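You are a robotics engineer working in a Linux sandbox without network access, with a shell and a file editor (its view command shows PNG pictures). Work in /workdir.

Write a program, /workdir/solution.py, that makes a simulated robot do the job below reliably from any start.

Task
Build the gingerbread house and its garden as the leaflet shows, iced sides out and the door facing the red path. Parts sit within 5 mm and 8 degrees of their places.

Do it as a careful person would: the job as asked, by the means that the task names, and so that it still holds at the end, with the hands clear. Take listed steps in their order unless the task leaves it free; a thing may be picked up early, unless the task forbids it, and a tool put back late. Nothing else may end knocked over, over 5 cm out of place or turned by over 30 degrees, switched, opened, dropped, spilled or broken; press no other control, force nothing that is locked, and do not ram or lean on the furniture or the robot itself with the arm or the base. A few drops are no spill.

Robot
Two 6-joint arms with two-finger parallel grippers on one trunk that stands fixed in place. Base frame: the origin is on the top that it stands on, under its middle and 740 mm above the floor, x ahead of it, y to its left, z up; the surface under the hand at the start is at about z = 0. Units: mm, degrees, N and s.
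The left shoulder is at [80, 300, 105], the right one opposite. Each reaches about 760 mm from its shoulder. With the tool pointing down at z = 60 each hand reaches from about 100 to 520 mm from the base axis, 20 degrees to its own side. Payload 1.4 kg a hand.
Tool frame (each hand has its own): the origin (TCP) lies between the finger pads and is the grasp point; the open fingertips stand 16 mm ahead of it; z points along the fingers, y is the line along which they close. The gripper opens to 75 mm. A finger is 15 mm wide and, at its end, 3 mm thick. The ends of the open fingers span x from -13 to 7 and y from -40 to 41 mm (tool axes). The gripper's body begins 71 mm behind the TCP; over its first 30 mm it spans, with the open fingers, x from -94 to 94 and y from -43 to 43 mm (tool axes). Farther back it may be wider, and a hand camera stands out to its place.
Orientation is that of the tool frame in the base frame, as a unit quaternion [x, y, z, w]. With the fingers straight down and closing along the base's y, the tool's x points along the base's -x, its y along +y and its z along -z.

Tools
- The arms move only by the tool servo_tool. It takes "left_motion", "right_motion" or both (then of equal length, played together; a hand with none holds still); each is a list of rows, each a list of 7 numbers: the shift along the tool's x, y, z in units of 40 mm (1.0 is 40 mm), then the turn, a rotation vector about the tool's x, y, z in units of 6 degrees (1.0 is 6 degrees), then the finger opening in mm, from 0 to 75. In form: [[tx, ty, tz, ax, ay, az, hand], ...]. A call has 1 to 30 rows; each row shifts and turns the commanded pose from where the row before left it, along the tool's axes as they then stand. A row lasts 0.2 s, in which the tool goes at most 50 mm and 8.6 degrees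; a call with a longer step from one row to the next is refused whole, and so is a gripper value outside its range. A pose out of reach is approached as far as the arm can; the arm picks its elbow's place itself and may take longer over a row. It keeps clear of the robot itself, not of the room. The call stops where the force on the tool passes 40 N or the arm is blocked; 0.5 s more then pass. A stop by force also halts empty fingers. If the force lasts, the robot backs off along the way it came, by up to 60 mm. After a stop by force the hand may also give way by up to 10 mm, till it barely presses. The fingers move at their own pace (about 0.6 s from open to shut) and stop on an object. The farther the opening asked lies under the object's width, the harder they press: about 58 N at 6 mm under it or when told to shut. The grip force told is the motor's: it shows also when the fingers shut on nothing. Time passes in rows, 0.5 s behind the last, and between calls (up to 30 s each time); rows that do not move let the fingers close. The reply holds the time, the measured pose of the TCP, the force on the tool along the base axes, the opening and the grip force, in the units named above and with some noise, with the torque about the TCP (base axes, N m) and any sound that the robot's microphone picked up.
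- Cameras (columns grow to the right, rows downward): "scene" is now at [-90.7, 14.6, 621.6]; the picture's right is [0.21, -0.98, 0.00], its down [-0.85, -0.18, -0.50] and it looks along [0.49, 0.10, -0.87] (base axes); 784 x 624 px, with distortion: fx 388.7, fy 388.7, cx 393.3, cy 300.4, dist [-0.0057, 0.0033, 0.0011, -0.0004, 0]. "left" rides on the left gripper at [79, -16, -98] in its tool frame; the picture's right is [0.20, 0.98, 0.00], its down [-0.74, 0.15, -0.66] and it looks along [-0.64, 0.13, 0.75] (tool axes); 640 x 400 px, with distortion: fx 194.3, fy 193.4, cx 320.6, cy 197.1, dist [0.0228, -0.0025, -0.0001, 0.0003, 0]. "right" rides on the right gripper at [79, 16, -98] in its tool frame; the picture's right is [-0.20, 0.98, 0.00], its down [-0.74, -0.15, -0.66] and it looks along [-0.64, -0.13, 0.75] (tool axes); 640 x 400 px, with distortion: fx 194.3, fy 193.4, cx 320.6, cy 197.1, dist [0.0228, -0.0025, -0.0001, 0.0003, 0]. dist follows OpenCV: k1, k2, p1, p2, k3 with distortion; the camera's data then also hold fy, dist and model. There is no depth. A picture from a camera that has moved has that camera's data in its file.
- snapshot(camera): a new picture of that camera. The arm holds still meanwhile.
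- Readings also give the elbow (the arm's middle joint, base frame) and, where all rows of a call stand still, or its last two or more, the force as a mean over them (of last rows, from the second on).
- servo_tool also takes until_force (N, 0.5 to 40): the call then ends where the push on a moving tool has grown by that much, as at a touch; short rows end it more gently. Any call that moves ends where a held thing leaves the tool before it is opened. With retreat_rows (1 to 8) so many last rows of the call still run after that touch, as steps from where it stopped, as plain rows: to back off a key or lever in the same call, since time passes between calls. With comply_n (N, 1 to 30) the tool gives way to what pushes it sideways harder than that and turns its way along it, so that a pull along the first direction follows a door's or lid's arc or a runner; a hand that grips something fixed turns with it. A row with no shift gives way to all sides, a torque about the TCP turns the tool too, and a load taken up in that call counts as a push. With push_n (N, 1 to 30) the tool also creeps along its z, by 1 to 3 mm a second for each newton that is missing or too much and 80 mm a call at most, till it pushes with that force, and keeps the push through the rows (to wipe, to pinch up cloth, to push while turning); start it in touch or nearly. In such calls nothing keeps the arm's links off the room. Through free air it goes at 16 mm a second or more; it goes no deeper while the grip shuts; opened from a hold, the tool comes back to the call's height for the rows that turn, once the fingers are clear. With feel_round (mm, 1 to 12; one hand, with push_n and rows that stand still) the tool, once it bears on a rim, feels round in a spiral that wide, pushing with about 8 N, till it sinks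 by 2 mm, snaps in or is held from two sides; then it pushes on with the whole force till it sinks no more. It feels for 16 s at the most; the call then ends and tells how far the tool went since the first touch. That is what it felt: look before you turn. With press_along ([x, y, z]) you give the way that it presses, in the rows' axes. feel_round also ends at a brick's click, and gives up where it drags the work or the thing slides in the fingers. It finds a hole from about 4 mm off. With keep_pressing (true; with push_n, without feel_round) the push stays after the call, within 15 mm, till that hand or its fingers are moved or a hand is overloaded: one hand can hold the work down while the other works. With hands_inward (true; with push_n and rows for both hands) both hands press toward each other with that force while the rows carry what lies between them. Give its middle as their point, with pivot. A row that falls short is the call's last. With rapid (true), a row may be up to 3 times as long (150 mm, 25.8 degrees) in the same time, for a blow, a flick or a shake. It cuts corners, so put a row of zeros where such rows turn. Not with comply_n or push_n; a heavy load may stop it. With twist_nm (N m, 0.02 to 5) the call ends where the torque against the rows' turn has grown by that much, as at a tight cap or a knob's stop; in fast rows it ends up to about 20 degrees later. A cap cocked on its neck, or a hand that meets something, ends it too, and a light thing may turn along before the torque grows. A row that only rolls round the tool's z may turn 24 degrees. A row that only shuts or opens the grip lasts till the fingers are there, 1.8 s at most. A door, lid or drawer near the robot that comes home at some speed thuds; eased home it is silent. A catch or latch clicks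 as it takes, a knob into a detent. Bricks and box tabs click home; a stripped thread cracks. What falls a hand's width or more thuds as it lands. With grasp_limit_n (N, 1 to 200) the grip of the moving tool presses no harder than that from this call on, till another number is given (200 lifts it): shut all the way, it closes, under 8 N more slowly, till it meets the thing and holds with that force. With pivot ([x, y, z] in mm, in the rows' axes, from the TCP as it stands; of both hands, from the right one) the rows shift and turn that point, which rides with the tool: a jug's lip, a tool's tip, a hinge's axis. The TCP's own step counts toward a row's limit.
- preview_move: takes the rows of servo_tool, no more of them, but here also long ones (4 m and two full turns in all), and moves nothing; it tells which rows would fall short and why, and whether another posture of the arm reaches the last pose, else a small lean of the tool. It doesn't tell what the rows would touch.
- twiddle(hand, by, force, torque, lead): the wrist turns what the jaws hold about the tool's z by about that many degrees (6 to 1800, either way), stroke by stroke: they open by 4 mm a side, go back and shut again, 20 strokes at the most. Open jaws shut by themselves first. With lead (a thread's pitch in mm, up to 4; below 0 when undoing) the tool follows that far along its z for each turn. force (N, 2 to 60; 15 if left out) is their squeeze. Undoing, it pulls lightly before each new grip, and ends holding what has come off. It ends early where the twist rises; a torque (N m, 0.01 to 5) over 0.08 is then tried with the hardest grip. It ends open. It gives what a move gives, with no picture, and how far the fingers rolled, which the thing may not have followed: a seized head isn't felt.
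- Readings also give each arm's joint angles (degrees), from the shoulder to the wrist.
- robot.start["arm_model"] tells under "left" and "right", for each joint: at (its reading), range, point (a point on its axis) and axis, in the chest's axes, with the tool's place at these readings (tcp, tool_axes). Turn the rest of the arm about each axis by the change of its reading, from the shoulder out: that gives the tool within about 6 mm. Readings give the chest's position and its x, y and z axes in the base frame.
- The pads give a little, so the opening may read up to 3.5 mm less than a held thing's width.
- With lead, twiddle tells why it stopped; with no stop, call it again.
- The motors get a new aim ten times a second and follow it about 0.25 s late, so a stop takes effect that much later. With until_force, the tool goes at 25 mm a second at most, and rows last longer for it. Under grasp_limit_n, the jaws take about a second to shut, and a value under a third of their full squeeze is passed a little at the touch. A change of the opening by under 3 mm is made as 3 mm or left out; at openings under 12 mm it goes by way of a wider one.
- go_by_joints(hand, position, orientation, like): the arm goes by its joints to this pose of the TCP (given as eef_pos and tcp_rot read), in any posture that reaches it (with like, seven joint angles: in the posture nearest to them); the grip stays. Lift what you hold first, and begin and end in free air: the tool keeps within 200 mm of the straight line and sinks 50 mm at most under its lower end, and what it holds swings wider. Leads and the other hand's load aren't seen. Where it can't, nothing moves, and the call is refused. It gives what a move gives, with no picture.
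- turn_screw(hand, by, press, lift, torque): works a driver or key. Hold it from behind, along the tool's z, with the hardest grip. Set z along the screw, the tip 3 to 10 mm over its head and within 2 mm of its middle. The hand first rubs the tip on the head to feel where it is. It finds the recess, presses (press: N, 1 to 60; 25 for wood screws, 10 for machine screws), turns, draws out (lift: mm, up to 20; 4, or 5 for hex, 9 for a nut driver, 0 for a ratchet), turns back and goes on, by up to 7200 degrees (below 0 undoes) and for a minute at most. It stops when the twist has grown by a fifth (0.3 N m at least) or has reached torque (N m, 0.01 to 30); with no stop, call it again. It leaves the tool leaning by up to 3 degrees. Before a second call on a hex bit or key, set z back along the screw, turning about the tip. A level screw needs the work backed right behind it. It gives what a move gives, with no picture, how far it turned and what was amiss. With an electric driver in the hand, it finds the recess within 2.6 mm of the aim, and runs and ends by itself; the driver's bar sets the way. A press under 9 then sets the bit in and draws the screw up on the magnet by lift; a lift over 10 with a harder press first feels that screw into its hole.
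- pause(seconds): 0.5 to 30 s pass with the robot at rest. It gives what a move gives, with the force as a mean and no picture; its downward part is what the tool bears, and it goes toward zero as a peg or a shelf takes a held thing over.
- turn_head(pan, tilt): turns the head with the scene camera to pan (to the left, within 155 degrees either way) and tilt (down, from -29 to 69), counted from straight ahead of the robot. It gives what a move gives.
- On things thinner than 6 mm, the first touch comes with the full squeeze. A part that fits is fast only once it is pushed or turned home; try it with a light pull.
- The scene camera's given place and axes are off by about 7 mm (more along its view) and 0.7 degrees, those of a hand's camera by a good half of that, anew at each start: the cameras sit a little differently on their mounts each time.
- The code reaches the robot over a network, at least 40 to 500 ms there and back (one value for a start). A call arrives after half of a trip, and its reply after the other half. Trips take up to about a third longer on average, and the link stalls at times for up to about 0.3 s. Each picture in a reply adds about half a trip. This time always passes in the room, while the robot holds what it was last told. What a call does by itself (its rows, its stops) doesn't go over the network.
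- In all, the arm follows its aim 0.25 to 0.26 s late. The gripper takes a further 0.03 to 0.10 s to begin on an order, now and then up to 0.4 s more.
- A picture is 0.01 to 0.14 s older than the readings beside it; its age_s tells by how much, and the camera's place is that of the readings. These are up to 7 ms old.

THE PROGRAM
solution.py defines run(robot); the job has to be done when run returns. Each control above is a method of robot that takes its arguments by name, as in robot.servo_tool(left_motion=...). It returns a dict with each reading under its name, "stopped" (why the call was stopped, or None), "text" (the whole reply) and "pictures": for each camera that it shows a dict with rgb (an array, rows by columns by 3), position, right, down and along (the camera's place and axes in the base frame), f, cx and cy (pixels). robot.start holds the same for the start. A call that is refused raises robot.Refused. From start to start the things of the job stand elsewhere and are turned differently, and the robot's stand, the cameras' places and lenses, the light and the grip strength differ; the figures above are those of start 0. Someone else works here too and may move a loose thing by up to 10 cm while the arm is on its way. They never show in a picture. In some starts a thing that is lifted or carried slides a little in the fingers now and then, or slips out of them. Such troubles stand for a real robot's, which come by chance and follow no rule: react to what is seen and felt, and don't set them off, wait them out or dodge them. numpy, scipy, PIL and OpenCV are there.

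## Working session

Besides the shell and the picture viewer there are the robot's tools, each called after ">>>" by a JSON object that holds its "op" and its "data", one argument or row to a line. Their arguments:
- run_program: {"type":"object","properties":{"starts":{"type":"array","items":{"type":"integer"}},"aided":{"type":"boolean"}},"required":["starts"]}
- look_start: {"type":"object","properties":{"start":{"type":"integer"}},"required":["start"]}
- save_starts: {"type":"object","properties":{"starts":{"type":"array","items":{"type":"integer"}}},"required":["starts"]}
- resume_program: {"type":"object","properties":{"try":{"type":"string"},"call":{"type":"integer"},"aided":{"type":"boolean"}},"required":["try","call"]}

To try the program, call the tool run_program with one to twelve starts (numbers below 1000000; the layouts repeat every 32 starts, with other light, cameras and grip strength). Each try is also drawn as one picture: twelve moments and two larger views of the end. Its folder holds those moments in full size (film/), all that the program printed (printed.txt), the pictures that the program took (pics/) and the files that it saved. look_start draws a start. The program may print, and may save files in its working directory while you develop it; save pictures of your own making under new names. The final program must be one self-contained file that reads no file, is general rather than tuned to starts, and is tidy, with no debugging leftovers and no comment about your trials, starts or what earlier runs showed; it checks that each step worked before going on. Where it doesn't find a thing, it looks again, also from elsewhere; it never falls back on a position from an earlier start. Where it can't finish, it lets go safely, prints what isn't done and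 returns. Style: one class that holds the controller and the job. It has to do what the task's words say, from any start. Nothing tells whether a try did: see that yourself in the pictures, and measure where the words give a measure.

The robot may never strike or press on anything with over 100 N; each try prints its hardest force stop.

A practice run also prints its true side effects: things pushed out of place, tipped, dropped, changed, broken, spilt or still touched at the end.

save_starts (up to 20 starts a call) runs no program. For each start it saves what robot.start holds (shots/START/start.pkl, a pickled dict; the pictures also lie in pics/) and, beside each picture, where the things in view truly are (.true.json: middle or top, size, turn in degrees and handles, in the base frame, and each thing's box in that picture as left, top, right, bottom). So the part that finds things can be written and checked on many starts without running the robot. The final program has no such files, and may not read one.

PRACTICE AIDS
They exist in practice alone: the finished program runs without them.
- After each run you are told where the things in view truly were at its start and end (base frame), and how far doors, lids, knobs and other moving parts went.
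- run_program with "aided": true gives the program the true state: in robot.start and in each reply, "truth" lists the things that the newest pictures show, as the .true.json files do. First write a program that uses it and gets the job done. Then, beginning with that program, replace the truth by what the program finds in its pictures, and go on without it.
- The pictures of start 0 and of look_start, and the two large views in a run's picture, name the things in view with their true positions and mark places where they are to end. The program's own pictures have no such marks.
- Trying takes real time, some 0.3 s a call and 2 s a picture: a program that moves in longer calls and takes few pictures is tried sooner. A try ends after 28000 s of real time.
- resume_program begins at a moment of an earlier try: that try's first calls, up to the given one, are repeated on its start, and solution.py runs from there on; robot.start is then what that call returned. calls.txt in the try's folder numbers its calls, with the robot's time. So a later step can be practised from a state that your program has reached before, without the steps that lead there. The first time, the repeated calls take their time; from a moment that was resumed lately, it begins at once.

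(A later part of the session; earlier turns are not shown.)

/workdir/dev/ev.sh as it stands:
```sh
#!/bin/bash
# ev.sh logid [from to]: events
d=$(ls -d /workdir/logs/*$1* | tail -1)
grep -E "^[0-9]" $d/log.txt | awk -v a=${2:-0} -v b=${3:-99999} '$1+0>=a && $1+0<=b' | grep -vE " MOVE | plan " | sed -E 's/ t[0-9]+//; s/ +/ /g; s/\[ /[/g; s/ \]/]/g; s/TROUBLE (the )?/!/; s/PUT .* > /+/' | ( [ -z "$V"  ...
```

>>> {"op": "run_program", "data": {
  "starts": [130,134,136,139,140,141,142,143,162,173],
  "aided": true
}}

```text
start 130: the program ran to its end; ended at 688 s after 354 calls; force stops 0; side effects: none; picture: runs/028_start130/film.png
truly, at the start (base frame, mm): snow board middle [327.0, -120.0, 9.0], turned -92.0 degrees; front gable middle [426.0, 266.0, 68.0], turned -2.0 degrees; side wall middle [421.0, 140.0, 40.0], turned -2.0 degrees; roof panel middle [161.0, 89.0, 25.0], turned 31.0 degrees; lower tree half middle [457.0, -339.0, 39.0], turned 0.0 degrees; upper tree half middle [457.0, -467.0, 45.0], turned 0.0 degrees; garden fence middle [381.0, -339.0, 27.0], turned 0.0 degrees; back gable middle [424.0, 204.0, 68.0], turned -2.0 degrees; side wall middle [419.0, 76.0, 40.0], turned -2.0 degrees; roof panel middle [234.0, 312.0, 28.0], turned 178.0 degrees; lower tree half middle [457.0, -403.0, 39.0], turned 0.0 degrees; upper tree half middle [457.0, -531.0, 45.0], turned 0.0 degrees; garden fence middle [381.0, -403.0, 27.0], turned 0.0 degrees; gingerbread man middle [381.0, -467.0, 37.0], turned 0.0 degrees; candy stick middle [235.0, -435.0, 26.0], turned -90.0 degrees; red lollipop middle [490.0, -634.0, 8.0], turned 140.0 degrees
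truly, at the end (base frame, mm): snow board middle [327.0, -120.0, 9.0], turned -92.0 degrees; front gable middle [295.0, -118.0, 70.0], turned -92.0 degrees; roof panel middle [354.0, -163.0, 108.0], turned -92.0 degrees; lower tree half middle [457.0, -339.0, 39.0], turned 0.0 degrees; upper tree half middle [457.0, -467.0, 45.0], turned 0.0 degrees; garden fence middle [381.0, -339.0, 27.0], turned 0.0 degrees; back gable middle [414.0, -123.0, 70.0], turned 88.0 degrees; roof panel middle [357.0, -77.0, 108.0], turned 88.0 degrees; lower tree half middle [457.0, -403.0, 39.0], turned 0.0 degrees; upper tree half middle [457.0, -531.0, 45.0], turned 0.0 degrees; garden fence middle [381.0, -403.0, 27.0], turned 0.0 degrees; gingerbread man middle [381.0, -467.0, 37.0], turned 0.0 degrees; candy stick middle [235.0, -435.0, 26.0], turned -90.0 degrees; red lollipop middle [490.0, -634.0, 8.0], turned 140.0 degrees; orange lollipop middle [638.0, -536.0, 8.0], turned 64.0 degrees; yellow gumdrop middle [185.0, -167.0, 15.0], turned 126.0 degrees
LOG /workdir/logs/31101942_16584
TEST 9 ['+left wall', '+right wall', '+back gable', '+front gable', '+left roof panel', 'right roof panel']
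301 TEXT ['heard: thud']
EMPTY ['orange lollipop', 'red lollipop', 'green gumdrop', 'purple gumdrop', 'yellow gumdrop', 'candy stick', 'left lower tree half', 'right lower tree half', 'left upper tree half', 'right upper tree half', 'left fence', 'right fence', 'gingerbread man'] real 744

start 134: the program ran to its end; ended at 568 s after 275 calls; force stops 0; side effects: none; picture: runs/028_start134/film.png
truly, at the start (base frame, mm): snow board middle [317.0, 120.0, 9.0], turned -81.0 degrees; front gable middle [406.0, 518.0, 68.0], turned 0.0 degrees; side wall middle [406.0, 391.0, 40.0], turned 0.0 degrees; roof panel middle [181.0, 416.0, 29.0], turned 100.0 degrees; lower tree half middle [457.0, -89.0, 39.0], turned 0.0 degrees; upper tree half middle [457.0, -217.0, 45.0], turned 0.0 degrees; garden fence middle [381.0, -89.0, 27.0], turned 0.0 degrees; back gable middle [406.0, 455.0, 68.0], turned 0.0 degrees; side wall middle [407.0, 327.0, 40.0], turned 0.0 degrees; roof panel middle [257.0, 163.0, 31.0], turned -128.0 degrees; lower tree half middle [457.0, -153.0, 39.0], turned 0.0 degrees; upper tree half middle [457.0, -281.0, 45.0], turned 0.0 degrees; garden fence middle [381.0, -153.0, 27.0], turned 0.0 degrees; gingerbread man middle [381.0, -217.0, 37.0], turned 0.0 degrees; candy stick middle [235.0, -185.0, 26.0], turned -90.0 degrees; red lollipop middle [393.0, -367.0, 8.0], turned 118.0 degrees
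truly, at the end (base frame, mm): snow board middle [317.0, 120.0, 9.0], turned -81.0 degrees; front gable middle [406.0, 518.0, 68.0], turned 0.0 degrees; side wall middle [406.0, 391.0, 40.0], turned 0.0 degrees; roof panel middle [181.0, 416.0, 29.0], turned 100.0 degrees; lower tree half middle [457.0, -89.0, 39.0], turned 0.0 degrees; upper tree half middle [457.0, -217.0, 45.0], turned 0.0 degrees; garden fence middle [381.0, -89.0, 27.0], turned 0.0 degrees; back gable middle [404.0, 134.0, 70.0], turned 99.0 degrees; side wall middle [407.0, 327.0, 40.0], turned 0.0 degrees; roof panel middle [91.0, 107.0, 13.0], turned -109.0 degrees; lower tree half middle [457.0, -153.0, 39.0], turned 0.0 degrees; upper tree half middle [457.0, -281.0, 45.0], turned 0.0 degrees; garden fence middle [381.0, -153.0, 27.0], turned 0.0 degrees; gingerbread man middle [229.0, 106.0, 39.0], turned 99.0 degrees; candy stick middle [235.0, -185.0, 26.0], turned -90.0 degrees; red lollipop middle [393.0, -367.0, 8.0], turned 118.0 degrees
LOG /workdir/logs/31101911_16524
TEST 2 ['back gable', 'gingerbread man']
137 TEXT ['heard: thud']
233 TEXT ['heard: thud']
EMPTY ['left wall', 'right wall', 'front gable', 'orange lollipop', 'red lollipop', 'green gumdrop', 'purple gumdrop', 'yellow gumdrop', 'left roof panel', 'right roof panel', 'candy stick', 'left lower tree half', 'right lower tree half', 'left upper tree half', 'right upper tree half', 'left fence', 'right fence'] real 633

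start 136: the program ran to its end; ended at 853 s after 390 calls; force stops 0; side effects: none; picture: runs/028_start136/film.png
truly, at the start (base frame, mm): snow board middle [337.0, 169.0, 9.0], turned -90.0 degrees; front gable middle [425.0, 561.0, 68.0], turned -5.0 degrees; side wall middle [414.0, 434.0, 40.0], turned -5.0 degrees; roof panel middle [330.0, 227.0, 31.0], turned -163.0 degrees; lower tree half middle [457.0, -39.0, 39.0], turned 0.0 degrees; upper tree half middle [457.0, -167.0, 45.0], turned 0.0 degrees; garden fence middle [381.0, -39.0, 27.0], turned 0.0 degrees; back gable middle [419.0, 498.0, 68.0], turned -5.0 degrees; side wall middle [408.0, 371.0, 40.0], turned -5.0 degrees; roof panel middle [167.0, 522.0, 25.0], turned -163.0 degrees; lower tree half middle [457.0, -103.0, 39.0], turned 0.0 degrees; upper tree half middle [457.0, -231.0, 45.0], turned 0.0 degrees; garden fence middle [381.0, -103.0, 27.0], turned 0.0 degrees; gingerbread man middle [381.0, -167.0, 37.0], turned 0.0 degrees; candy stick middle [235.0, -135.0, 26.0], turned -90.0 degrees; red lollipop middle [327.0, -276.0, 16.0], turned 37.0 degrees
truly, at the end (base frame, mm): snow board middle [337.0, 169.0, 9.0], turned -90.0 degrees; front gable middle [293.0, 169.0, 69.0], turned -90.0 degrees; side wall middle [365.0, 221.0, 42.0], turned 179.0 degrees; roof panel middle [153.0, 90.0, 13.0], turned -175.0 degrees; lower tree half middle [458.0, -39.0, 39.0], turned 0.0 degrees; upper tree half middle [457.0, -167.0, 45.0], turned 0.0 degrees; garden fence middle [380.0, -41.0, 28.0], turned 0.0 degrees; side wall middle [364.0, 118.0, 42.0], turned -1.0 degrees; roof panel middle [369.0, 15.0, 29.0], turned -111.0 degrees; lower tree half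 middle [457.0, -103.0, 39.0], turned 0.0 degrees; upper tree half middle [457.0, -231.0, 45.0], turned 0.0 degrees; garden fence middle [381.0, -103.0, 27.0], turned 0.0 degrees; gingerbread man middle [381.0, -167.0, 37.0], turned 0.0 degrees; candy stick middle [235.0, -135.0, 26.0], turned -90.0 degrees; red lollipop middle [327.0, -276.0, 16.0], turned 37.0 degrees; orange lollipop middle [104.0, -104.0, 9.0], turned -27.0 degrees
LOG /workdir/logs/31101940_16575
TEST 8 ['+left wall', '+right wall', '+back gable', '+front gable', 'right roof panel']
293 TEXT ['heard: thud']

                                 ~~~~~~~~~~~^^^^^^^^^^^^
  File "/workdir/dev/house.py", line 1134, in middle
    return apply(self.where(thing), (thing.shape.low + thing.shape.high) / 2)[0]
                                     ^^^^^^^^^^^
AttributeError: 'NoneType' object has no attribute 'shape'

EMPTY ['back gable', 'orange lollipop', 'red lollipop', 'green gumdrop', 'purple gumdrop', 'yellow gumdrop', 'left roof panel', 'right roof panel', 'candy stick', 'left lower tree half', 'right lower tree half', 'left upper tree half', 'right upper tree half', 'left fence', 'right fence', 'gingerbread man'] real 924

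start 139: the program ran to its end; ended at 628 s after 339 calls; force stops 0; side effects: none; picture: runs/028_start139/film.png
truly, at the start (base frame, mm): snow board middle [332.0, 150.0, 9.0], turned -90.0 degrees; front gable middle [420.0, 539.0, 68.0], turned 0.0 degrees; side wall middle [419.0, 413.0, 40.0], turned 0.0 degrees; roof panel middle [243.0, 275.0, 31.0], turned 120.0 degrees; lower tree half middle [457.0, -39.0, 39.0], turned 0.0 degrees; upper tree half middle [457.0, -167.0, 45.0], turned 0.0 degrees; garden fence middle [381.0, -39.0, 27.0], turned 0.0 degrees; back gable middle [419.0, 477.0, 68.0], turned 0.0 degrees; side wall middle [419.0, 349.0, 40.0], turned 0.0 degrees; roof panel middle [206.0, 559.0, 29.0], turned 2.0 degrees; lower tree half middle [457.0, -103.0, 39.0], turned 0.0 degrees; upper tree half middle [457.0, -231.0, 45.0], turned 0.0 degrees; garden fence middle [381.0, -103.0, 27.0], turned 0.0 degrees; gingerbread man middle [381.0, -167.0, 37.0], turned 0.0 degrees; candy stick middle [235.0, -135.0, 26.0], turned -90.0 degrees; red lollipop middle [424.0, -266.0, 18.0], turned 29.0 degrees
truly, at the end (base frame, mm): snow board middle [332.0, 150.0, 9.0], turned -90.0 degrees; front gable middle [299.0, 151.0, 70.0], turned -91.0 degrees; side wall middle [419.0, 413.0, 40.0], turned 0.0 degrees; roof panel middle [124.0, 74.0, 13.0], turned 32.0 degrees; lower tree half middle [457.0, -39.0, 39.0], turned 0.0 degrees; upper tree half middle [457.0, -167.0, 45.0], turned 0.0 degrees; garden fence middle [244.0, 204.0, 29.0], turned -91.0 degrees; back gable middle [419.0, 477.0, 68.0], turned 0.0 degrees; side wall middle [419.0, 349.0, 40.0], turned 0.0 degrees; roof panel middle [206.0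, 559.0, 29.0], turned 2.0 degrees; lower tree half middle [457.0, -103.0, 39.0], turned 0.0 degrees; upper tree half middle [457.0, -231.0, 45.0], turned 0.0 degrees; garden fence middle [381.0, -103.0, 27.0], turned 0.0 degrees; gingerbread man middle [381.0, -167.0, 37.0], turned 0.0 degrees; candy stick middle [235.0, -135.0, 26.0], turned -90.0 degrees; red lollipop middle [424.0, -266.0, 18.0], turned 29.0 degrees
LOG /workdir/logs/31101911_16531
TEST 3 ['front gable', 'left fence']
143 TEXT ['heard: thud']
231 TEXT ['heard: thud']
EMPTY ['left wall', 'right wall', 'back gable', 'orange lollipop', 'red lollipop', 'green gumdrop', 'purple gumdrop', 'yellow gumdrop', 'left roof panel', 'right roof panel', 'candy stick', 'left lower tree half', 'right lower tree half', 'left upper tree half', 'right upper tree half', 'right fence', 'gingerbread man'] real 714

start 140: the program ran to its end; ended at 643 s after 317 calls; force stops 0; side effects: none; picture: runs/028_start140/film.png
truly, at the start (base frame, mm): snow board middle [335.0, 164.0, 9.0], turned -82.0 degrees; front gable middle [402.0, 562.0, 68.0], turned -5.0 degrees; side wall middle [390.0, 436.0, 40.0], turned -5.0 degrees; roof panel middle [254.0, 126.0, 31.0], turned 17.0 degrees; lower tree half middle [457.0, -39.0, 39.0], turned 0.0 degrees; upper tree half middle [457.0, -167.0, 45.0], turned 0.0 degrees; garden fence middle [381.0, -39.0, 27.0], turned 0.0 degrees; back gable middle [396.0, 500.0, 68.0], turned -5.0 degrees; side wall middle [384.0, 372.0, 40.0], turned -5.0 degrees; roof panel middle [220.0, 578.0, 29.0], turned 45.0 degrees; lower tree half middle [457.0, -103.0, 39.0], turned 0.0 degrees; upper tree half middle [457.0, -231.0, 45.0], turned 0.0 degrees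; garden fence middle [381.0, -103.0, 27.0], turned 0.0 degrees; gingerbread man middle [381.0, -167.0, 37.0], turned 0.0 degrees; candy stick middle [235.0, -135.0, 26.0], turned -90.0 degrees; red lollipop middle [543.0, -119.0, 8.0], turned 6.0 degrees
truly, at the end (base frame, mm): snow board middle [335.0, 164.0, 9.0], turned -82.0 degrees; front gable middle [402.0, 562.0, 68.0], turned -5.0 degrees; side wall middle [370.0, 116.0, 42.0], turned 8.0 degrees; roof panel middle [127.0, 15.0, 13.0], turned -4.0 degrees; lower tree half middle [457.0, -39.0, 39.0], turned 0.0 degrees; upper tree half middle [457.0, -167.0, 45.0], turned 0.0 degrees; garden fence middle [239.0, 203.0, 29.0], turned -82.0 degrees; back gable middle [396.0, 500.0, 68.0], turned -5.0 degrees; side wall middle [384.0, 372.0, 40.0], turned -5.0 degrees; roof panel middle [220.0, 578.0, 29.0], turned 45.0 degrees; lower tree half middle [457.0, -103.0, 39.0], turned 0.0 degrees; upper tree half middle [457.0, -231.0, 45.0], turned 0.0 degrees; garden fence middle [381.0, -103.0, 27.0], turned 0.0 degrees; gingerbread man middle [381.0, -167.0, 37.0], turned 0.0 degrees; candy stick middle [235.0, -135.0, 26.0], turned -90.0 degrees; red lollipop middle [543.0, -119.0, 8.0], turned 6.0 degrees
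LOG /workdir/logs/31101928_16559
TEST 6 ['left fence', 'right wall']
226 TEXT ['heard: thud']
EMPTY ['left wall', 'back gable', 'front gable', 'orange lollipop', 'red lollipop', 'green gumdrop', 'purple gumdrop', 'yellow gumdrop', 'left roof panel', 'right roof panel', 'candy stick', 'left lower tree half', 'right lower tree half', 'left upper tree half', 'right upper tree half', 'right fence', 'gingerbread man'] real 724

start 141: the program ran to its end; ended at 598 s after 324 calls; force stops 0; side effects: none; picture: runs/028_start141/film.png
truly, at the start (base frame, mm): snow board middle [348.0, -148.0, 9.0], turned -90.0 degrees; front gable middle [389.0, 260.0, 68.0], turned 6.0 degrees; side wall middle [402.0, 134.0, 40.0], turned 6.0 degrees; roof panel middle [167.0, 9.0, 27.0], turned 135.0 degrees; lower tree half middle [457.0, -339.0, 39.0], turned 0.0 degrees; upper tree half middle [457.0, -467.0, 45.0], turned 0.0 degrees; garden fence middle [381.0, -339.0, 27.0], turned 0.0 degrees; back gable middle [395.0, 197.0, 68.0], turned 6.0 degrees; side wall middle [409.0, 70.0, 40.0], turned 6.0 degrees; roof panel middle [205.0, 306.0, 24.0], turned -29.0 degrees; lower tree half middle [457.0, -403.0, 39.0], turned 0.0 degrees; upper tree half middle [457.0, -531.0, 45.0], turned 0.0 degrees; garden fence middle [381.0, -403.0, 27.0], turned 0.0 degrees; gingerbread man middle [381.0, -467.0, 37.0], turned 0.0 degrees; candy stick middle [235.0, -435.0, 26.0], turned -90.0 degrees; red lollipop middle [408.0, -642.0, 8.0], turned 38.0 degrees
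truly, at the end (base frame, mm): snow board middle [348.0, -148.0, 9.0], turned -90.0 degrees; front gable middle [315.0, -149.0, 70.0], turned -90.0 degrees; side wall middle [376.0, -96.0, 42.0], turned -179.0 degrees; roof panel middle [167.0, 9.0, 27.0], turned 135.0 degrees; lower tree half middle [457.0, -339.0, 39.0], turned 0.0 degrees; upper tree half middle [457.0, -467.0, 45.0], turned 0.0 degrees; garden fence middle [381.0, -339.0, 27.0], turned 0.0 degrees; back gable middle [435.0, -148.0, 70.0], turned 90.0 degrees; side wall middle [377.0, -198.0, 42.0], turned 1.0 degrees; roof panel middle [375.0, -105.0, 108.0], turned -89.0 degrees; lower tree half middle [457.0, -403.0, 39.0], turned 0.0 degrees; upper tree half middle [457.0, -531.0, 45.0], turned 0.0 degrees; garden fence middle [381.0, -403.0, 27.0], turned 0.0 degrees; gingerbread man middle [381.0, -467.0, 37.0], turned 0.0 degrees; candy stick middle [235.0, -435.0, 26.0], turned -90.0 degrees; red lollipop middle [408.0, -642.0, 8.0], turned 38.0 degrees
LOG /workdir/logs/31101929_16567
TEST 7 ['+left wall', '+right wall', '+back gable', '+front gable', 'left roof panel']
EMPTY ['orange lollipop', 'red lollipop', 'green gumdrop', 'purple gumdrop', 'yellow gumdrop', 'right roof panel', 'candy stick', 'left lower tree half', 'right lower tree half', 'left upper tree half', 'right upper tree half', 'left fence', 'right fence', 'gingerbread man'] real 677

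start 142: the program ran to its end; ended at 685 s after 320 calls; force stops 0; side effects: none; picture: runs/028_start142/film.png
truly, at the start (base frame, mm): snow board middle [335.0, -143.0, 9.0], turned -94.0 degrees; front gable middle [393.0, 283.0, 68.0], turned 3.0 degrees; side wall middle [399.0, 157.0, 40.0], turned 3.0 degrees; roof panel middle [268.0, -132.0, 31.0], turned 75.0 degrees; lower tree half middle [457.0, -339.0, 39.0], turned 0.0 degrees; upper tree half middle [457.0, -467.0, 45.0], turned 0.0 degrees; garden fence middle [381.0, -339.0, 27.0], turned 0.0 degrees; back gable middle [396.0, 221.0, 68.0], turned 3.0 degrees; side wall middle [402.0, 93.0, 40.0], turned 3.0 degrees; roof panel middle [229.0, 180.0, 29.0], turned -37.0 degrees; lower tree half middle [457.0, -403.0, 39.0], turned 0.0 degrees; upper tree half middle [457.0, -531.0, 45.0], turned 0.0 degrees; garden fence middle [381.0, -403.0, 27.0], turned 0.0 degrees; gingerbread man middle [381.0, -467.0, 37.0], turned 0.0 degrees; candy stick middle [235.0, -435.0, 26.0], turned -90.0 degrees; red lollipop middle [534.0, -502.0, 8.0], turned 16.0 degrees
truly, at the end (base frame, mm): snow board middle [335.0, -143.0, 9.0], turned -94.0 degrees; front gable middle [393.0, 283.0, 68.0], turned 3.0 degrees; side wall middle [366.0, -93.0, 42.0], turned 176.0 degrees; roof panel middle [148.0, -98.0, 13.0], turned 155.0 degrees; lower tree half middle [277.0, -245.0, 41.0], turned 86.0 degrees; upper tree half middle [277.0, -246.0, 59.0], turned 177.0 degrees; garden fence middle [381.0, -339.0, 27.0], turned 0.0 degrees; back gable middle [396.0, 221.0, 68.0], turned 3.0 degrees; side wall middle [402.0, 93.0, 40.0], turned 3.0 degrees; roof panel middle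 [229.0, 180.0, 29.0], turned -37.0 degrees; lower tree half middle [457.0, -403.0, 39.0], turned 0.0 degrees; upper tree half middle [457.0, -531.0, 45.0], turned 0.0 degrees; garden fence middle [381.0, -403.0, 27.0], turned 0.0 degrees; gingerbread man middle [381.0, -467.0, 37.0], turned 0.0 degrees; candy stick middle [235.0, -435.0, 26.0], turned -90.0 degrees; red lollipop middle [534.0, -502.0, 8.0], turned 16.0 degrees
LOG /workdir/logs/31101926_16541
TEST 4 ['+right lower tree half', 'right upper tree half', 'left wall']
EMPTY ['right wall', 'back gable', 'front gable', 'orange lollipop', 'red lollipop', 'green gumdrop', 'purple gumdrop', 'yellow gumdrop', 'left roof panel', 'right roof panel', 'candy stick', 'left lower tree half', 'left upper tree half', 'left fence', 'right fence', 'gingerbread man'] real 719

start 143: the program ran to its end; ended at 428 s after 251 calls; force stops 0; side effects: none; picture: runs/028_start143/film.png
truly, at the start (base frame, mm): snow board middle [309.0, -149.0, 9.0], turned -92.0 degrees; front gable middle [409.0, 278.0, 68.0], turned 5.0 degrees; side wall middle [419.0, 152.0, 40.0], turned 5.0 degrees; roof panel middle [147.0, 92.0, 24.0], turned -63.0 degrees; lower tree half middle [457.0, -339.0, 39.0], turned 0.0 degrees; upper tree half middle [457.0, -467.0, 45.0], turned 0.0 degrees; garden fence middle [381.0, -339.0, 27.0], turned 0.0 degrees; back gable middle [414.0, 216.0, 68.0], turned 5.0 degrees; side wall middle [424.0, 88.0, 40.0], turned 5.0 degrees; roof panel middle [252.0, 310.0, 26.0], turned -74.0 degrees; lower tree half middle [457.0, -403.0, 39.0], turned 0.0 degrees; upper tree half middle [457.0, -531.0, 45.0], turned 0.0 degrees; garden fence middle [381.0, -403.0,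 27.0], turned 0.0 degrees; gingerbread man middle [381.0, -467.0, 37.0], turned 0.0 degrees; candy stick middle [235.0, -435.0, 26.0], turned -90.0 degrees; red lollipop middle [186.0, -520.0, 15.0], turned -22.0 degrees
truly, at the end (base frame, mm): snow board middle [309.0, -149.0, 9.0], turned -92.0 degrees; front gable middle [409.0, 278.0, 68.0], turned 5.0 degrees; side wall middle [334.0, -201.0, 42.0], turned -1.0 degrees; roof panel middle [147.0, 92.0, 24.0], turned -63.0 degrees; lower tree half middle [260.0, -41.0, 41.0], turned 88.0 degrees; upper tree half middle [457.0, -467.0, 45.0], turned 0.0 degrees; garden fence middle [381.0, -339.0, 27.0], turned 0.0 degrees; back gable middle [414.0, 216.0, 68.0], turned 5.0 degrees; side wall middle [424.0, 88.0, 40.0], turned 5.0 degrees; roof panel middle [252.0, 310.0, 26.0], turned -74.0 degrees; lower tree half middle [457.0, -403.0, 39.0], turned 0.0 degrees; upper tree half middle [457.0, -531.0, 45.0], turned 0.0 degrees; garden fence middle [381.0, -403.0, 27.0], turned 0.0 degrees; gingerbread man middle [381.0, -467.0, 37.0], turned 0.0 degrees; candy stick middle [235.0, -435.0, 26.0], turned -90.0 degrees; red lollipop middle [186.0, -520.0, 15.0], turned -22.0 degrees
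LOG /workdir/logs/31101911_16512
TEST 1 ['right wall', 'left lower tree half']
216 TEXT ['heard: thud']
EMPTY ['left wall', 'back gable', 'front gable', 'orange lollipop', 'red lollipop', 'green gumdrop', 'purple gumdrop', 'yellow gumdrop', 'left roof panel', 'right roof panel', 'candy stick', 'right lower tree half', 'left upper tree half', 'right upper tree half', 'left fence', 'right fence', 'gingerbread man'] real 500

start 162: the program ran to its end; ended at 427 s after 227 calls; force stops 0; side effects: none; picture: runs/028_start162/film.png
truly, at the start (base frame, mm): snow board middle [327.0, -120.0, 9.0], turned -92.0 degrees; front gable middle [426.0, 266.0, 68.0], turned -2.0 degrees; side wall middle [421.0, 140.0, 40.0], turned -2.0 degrees; roof panel middle [161.0, 89.0, 25.0], turned 31.0 degrees; lower tree half middle [457.0, -339.0, 39.0], turned 0.0 degrees; upper tree half middle [457.0, -467.0, 45.0], turned 0.0 degrees; garden fence middle [381.0, -339.0, 27.0], turned 0.0 degrees; back gable middle [424.0, 204.0, 68.0], turned -2.0 degrees; side wall middle [419.0, 76.0, 40.0], turned -2.0 degrees; roof panel middle [234.0, 312.0, 28.0], turned 178.0 degrees; lower tree half middle [457.0, -403.0, 39.0], turned 0.0 degrees; upper tree half middle [457.0, -531.0, 45.0], turned 0.0 degrees; garden fence middle [381.0, -403.0, 27.0], turned 0.0 degrees; gingerbread man middle [381.0, -467.0, 37.0], turned 0.0 degrees; candy stick middle [235.0, -435.0, 26.0], turned -90.0 degrees; red lollipop middle [490.0, -634.0, 8.0], turned 140.0 degrees
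truly, at the end (base frame, mm): snow board middle [327.0, -120.0, 9.0], turned -92.0 degrees; front gable middle [426.0, 267.0, 68.0], turned -2.0 degrees; side wall middle [358.0, -69.0, 42.0], turned 178.0 degrees; roof panel middle [161.0, 89.0, 25.0], turned 31.0 degrees; lower tree half middle [457.0, -339.0, 39.0], turned 0.0 degrees; upper tree half middle [457.0, -467.0, 45.0], turned 0.0 degrees; garden fence middle [386.0, -293.0, 23.0], turned -173.0 degrees; back gable middle [424.0, 204.0, 68.0], turned -2.0 degrees; side wall middle [419.0, 76.0, 40.0], turned -2.0 degrees; roof panel middle [234.0, 312.0, 28.0], turned 178.0 degrees; lower tree half middle [457.0, -403.0, 39.0], turned 0.0 degrees; upper tree half middle [457.0, -531.0, 45.0], turned 0.0 degrees; garden fence middle [381.0, -403.0, 27.0], turned 0.0 degrees; gingerbread man middle [381.0, -467.0, 37.0], turned 0.0 degrees; candy stick middle [235.0, -435.0, 26.0], turned -90.0 degrees; red lollipop middle [490.0, -634.0, 8.0], turned 140.0 degrees
LOG /workdir/logs/31101911_16515
TEST 0 ['left wall', 'right fence']
73 TEXT ['heard: thud']
EMPTY ['right wall', 'back gable', 'front gable', 'orange lollipop', 'red lollipop', 'green gumdrop', 'purple gumdrop', 'yellow gumdrop', 'left roof panel', 'right roof panel', 'candy stick', 'left lower tree half', 'right lower tree half', 'left upper tree half', 'right upper tree half', 'left fence', 'right fence', 'gingerbread man'] real 473

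start 173: the program ran to its end; ended at 491 s after 275 calls; force stops 0; side effects: none; picture: runs/028_start173/film.png
truly, at the start (base frame, mm): snow board middle [348.0, -148.0, 9.0], turned -90.0 degrees; front gable middle [389.0, 260.0, 68.0], turned 6.0 degrees; side wall middle [402.0, 134.0, 40.0], turned 6.0 degrees; roof panel middle [167.0, 9.0, 27.0], turned 135.0 degrees; lower tree half middle [457.0, -339.0, 39.0], turned 0.0 degrees; upper tree half middle [457.0, -467.0, 45.0], turned 0.0 degrees; garden fence middle [381.0, -339.0, 27.0], turned 0.0 degrees; back gable middle [395.0, 197.0, 68.0], turned 6.0 degrees; side wall middle [409.0, 70.0, 40.0], turned 6.0 degrees; roof panel middle [205.0, 306.0, 24.0], turned -29.0 degrees; lower tree half middle [457.0, -403.0, 39.0], turned 0.0 degrees; upper tree half middle [457.0, -531.0, 45.0], turned 0.0 degrees; garden fence middle [381.0, -403.0, 27.0], turned 0.0 degrees; gingerbread man middle [381.0, -467.0, 37.0], turned 0.0 degrees; candy stick middle [235.0, -435.0, 26.0], turned -90.0 degrees; red lollipop middle [408.0, -642.0, 8.0], turned 38.0 degrees
truly, at the end (base frame, mm): snow board middle [348.0, -148.0, 9.0], turned -90.0 degrees; front gable middle [389.0, 259.0, 68.0], turned 6.0 degrees; side wall middle [402.0, 134.0, 40.0], turned 6.0 degrees; roof panel middle [167.0, 9.0, 27.0], turned 135.0 degrees; lower tree half middle [457.0, -339.0, 39.0], turned 0.0 degrees; upper tree half middle [457.0, -467.0, 45.0], turned 0.0 degrees; garden fence middle [381.0, -339.0, 27.0], turned 0.0 degrees; back gable middle [503.0, -243.0, 45.0], turned 88.0 degrees; side wall middle [409.0, 70.0, 40.0], turned 6.0 degrees; roof panel middle [205.0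, 306.0, 24.0], turned -29.0 degrees; lower tree half middle [457.0, -403.0, 39.0], turned 0.0 degrees; upper tree half middle [457.0, -531.0, 45.0], turned 0.0 degrees; garden fence middle [381.0, -403.0, 27.0], turned 0.0 degrees; gingerbread man middle [258.0, -148.0, 39.0], turned 90.0 degrees; candy stick middle [235.0, -435.0, 26.0], turned -90.0 degrees; red lollipop middle [408.0, -642.0, 8.0], turned 38.0 degrees
LOG /workdir/logs/31101928_16556
TEST 5 ['gingerbread man', 'back gable']
146 TEXT ['heard: thud']
243 TEXT ['heard: thud']
EMPTY ['left wall', 'right wall', 'back gable', 'front gable', 'orange lollipop', 'red lollipop', 'green gumdrop', 'purple gumdrop', 'yellow gumdrop', 'left roof panel', 'right roof panel', 'candy stick', 'left lower tree half', 'right lower tree half', 'left upper tree half', 'right upper tree half', 'left fence', 'right fence'] real 547
```

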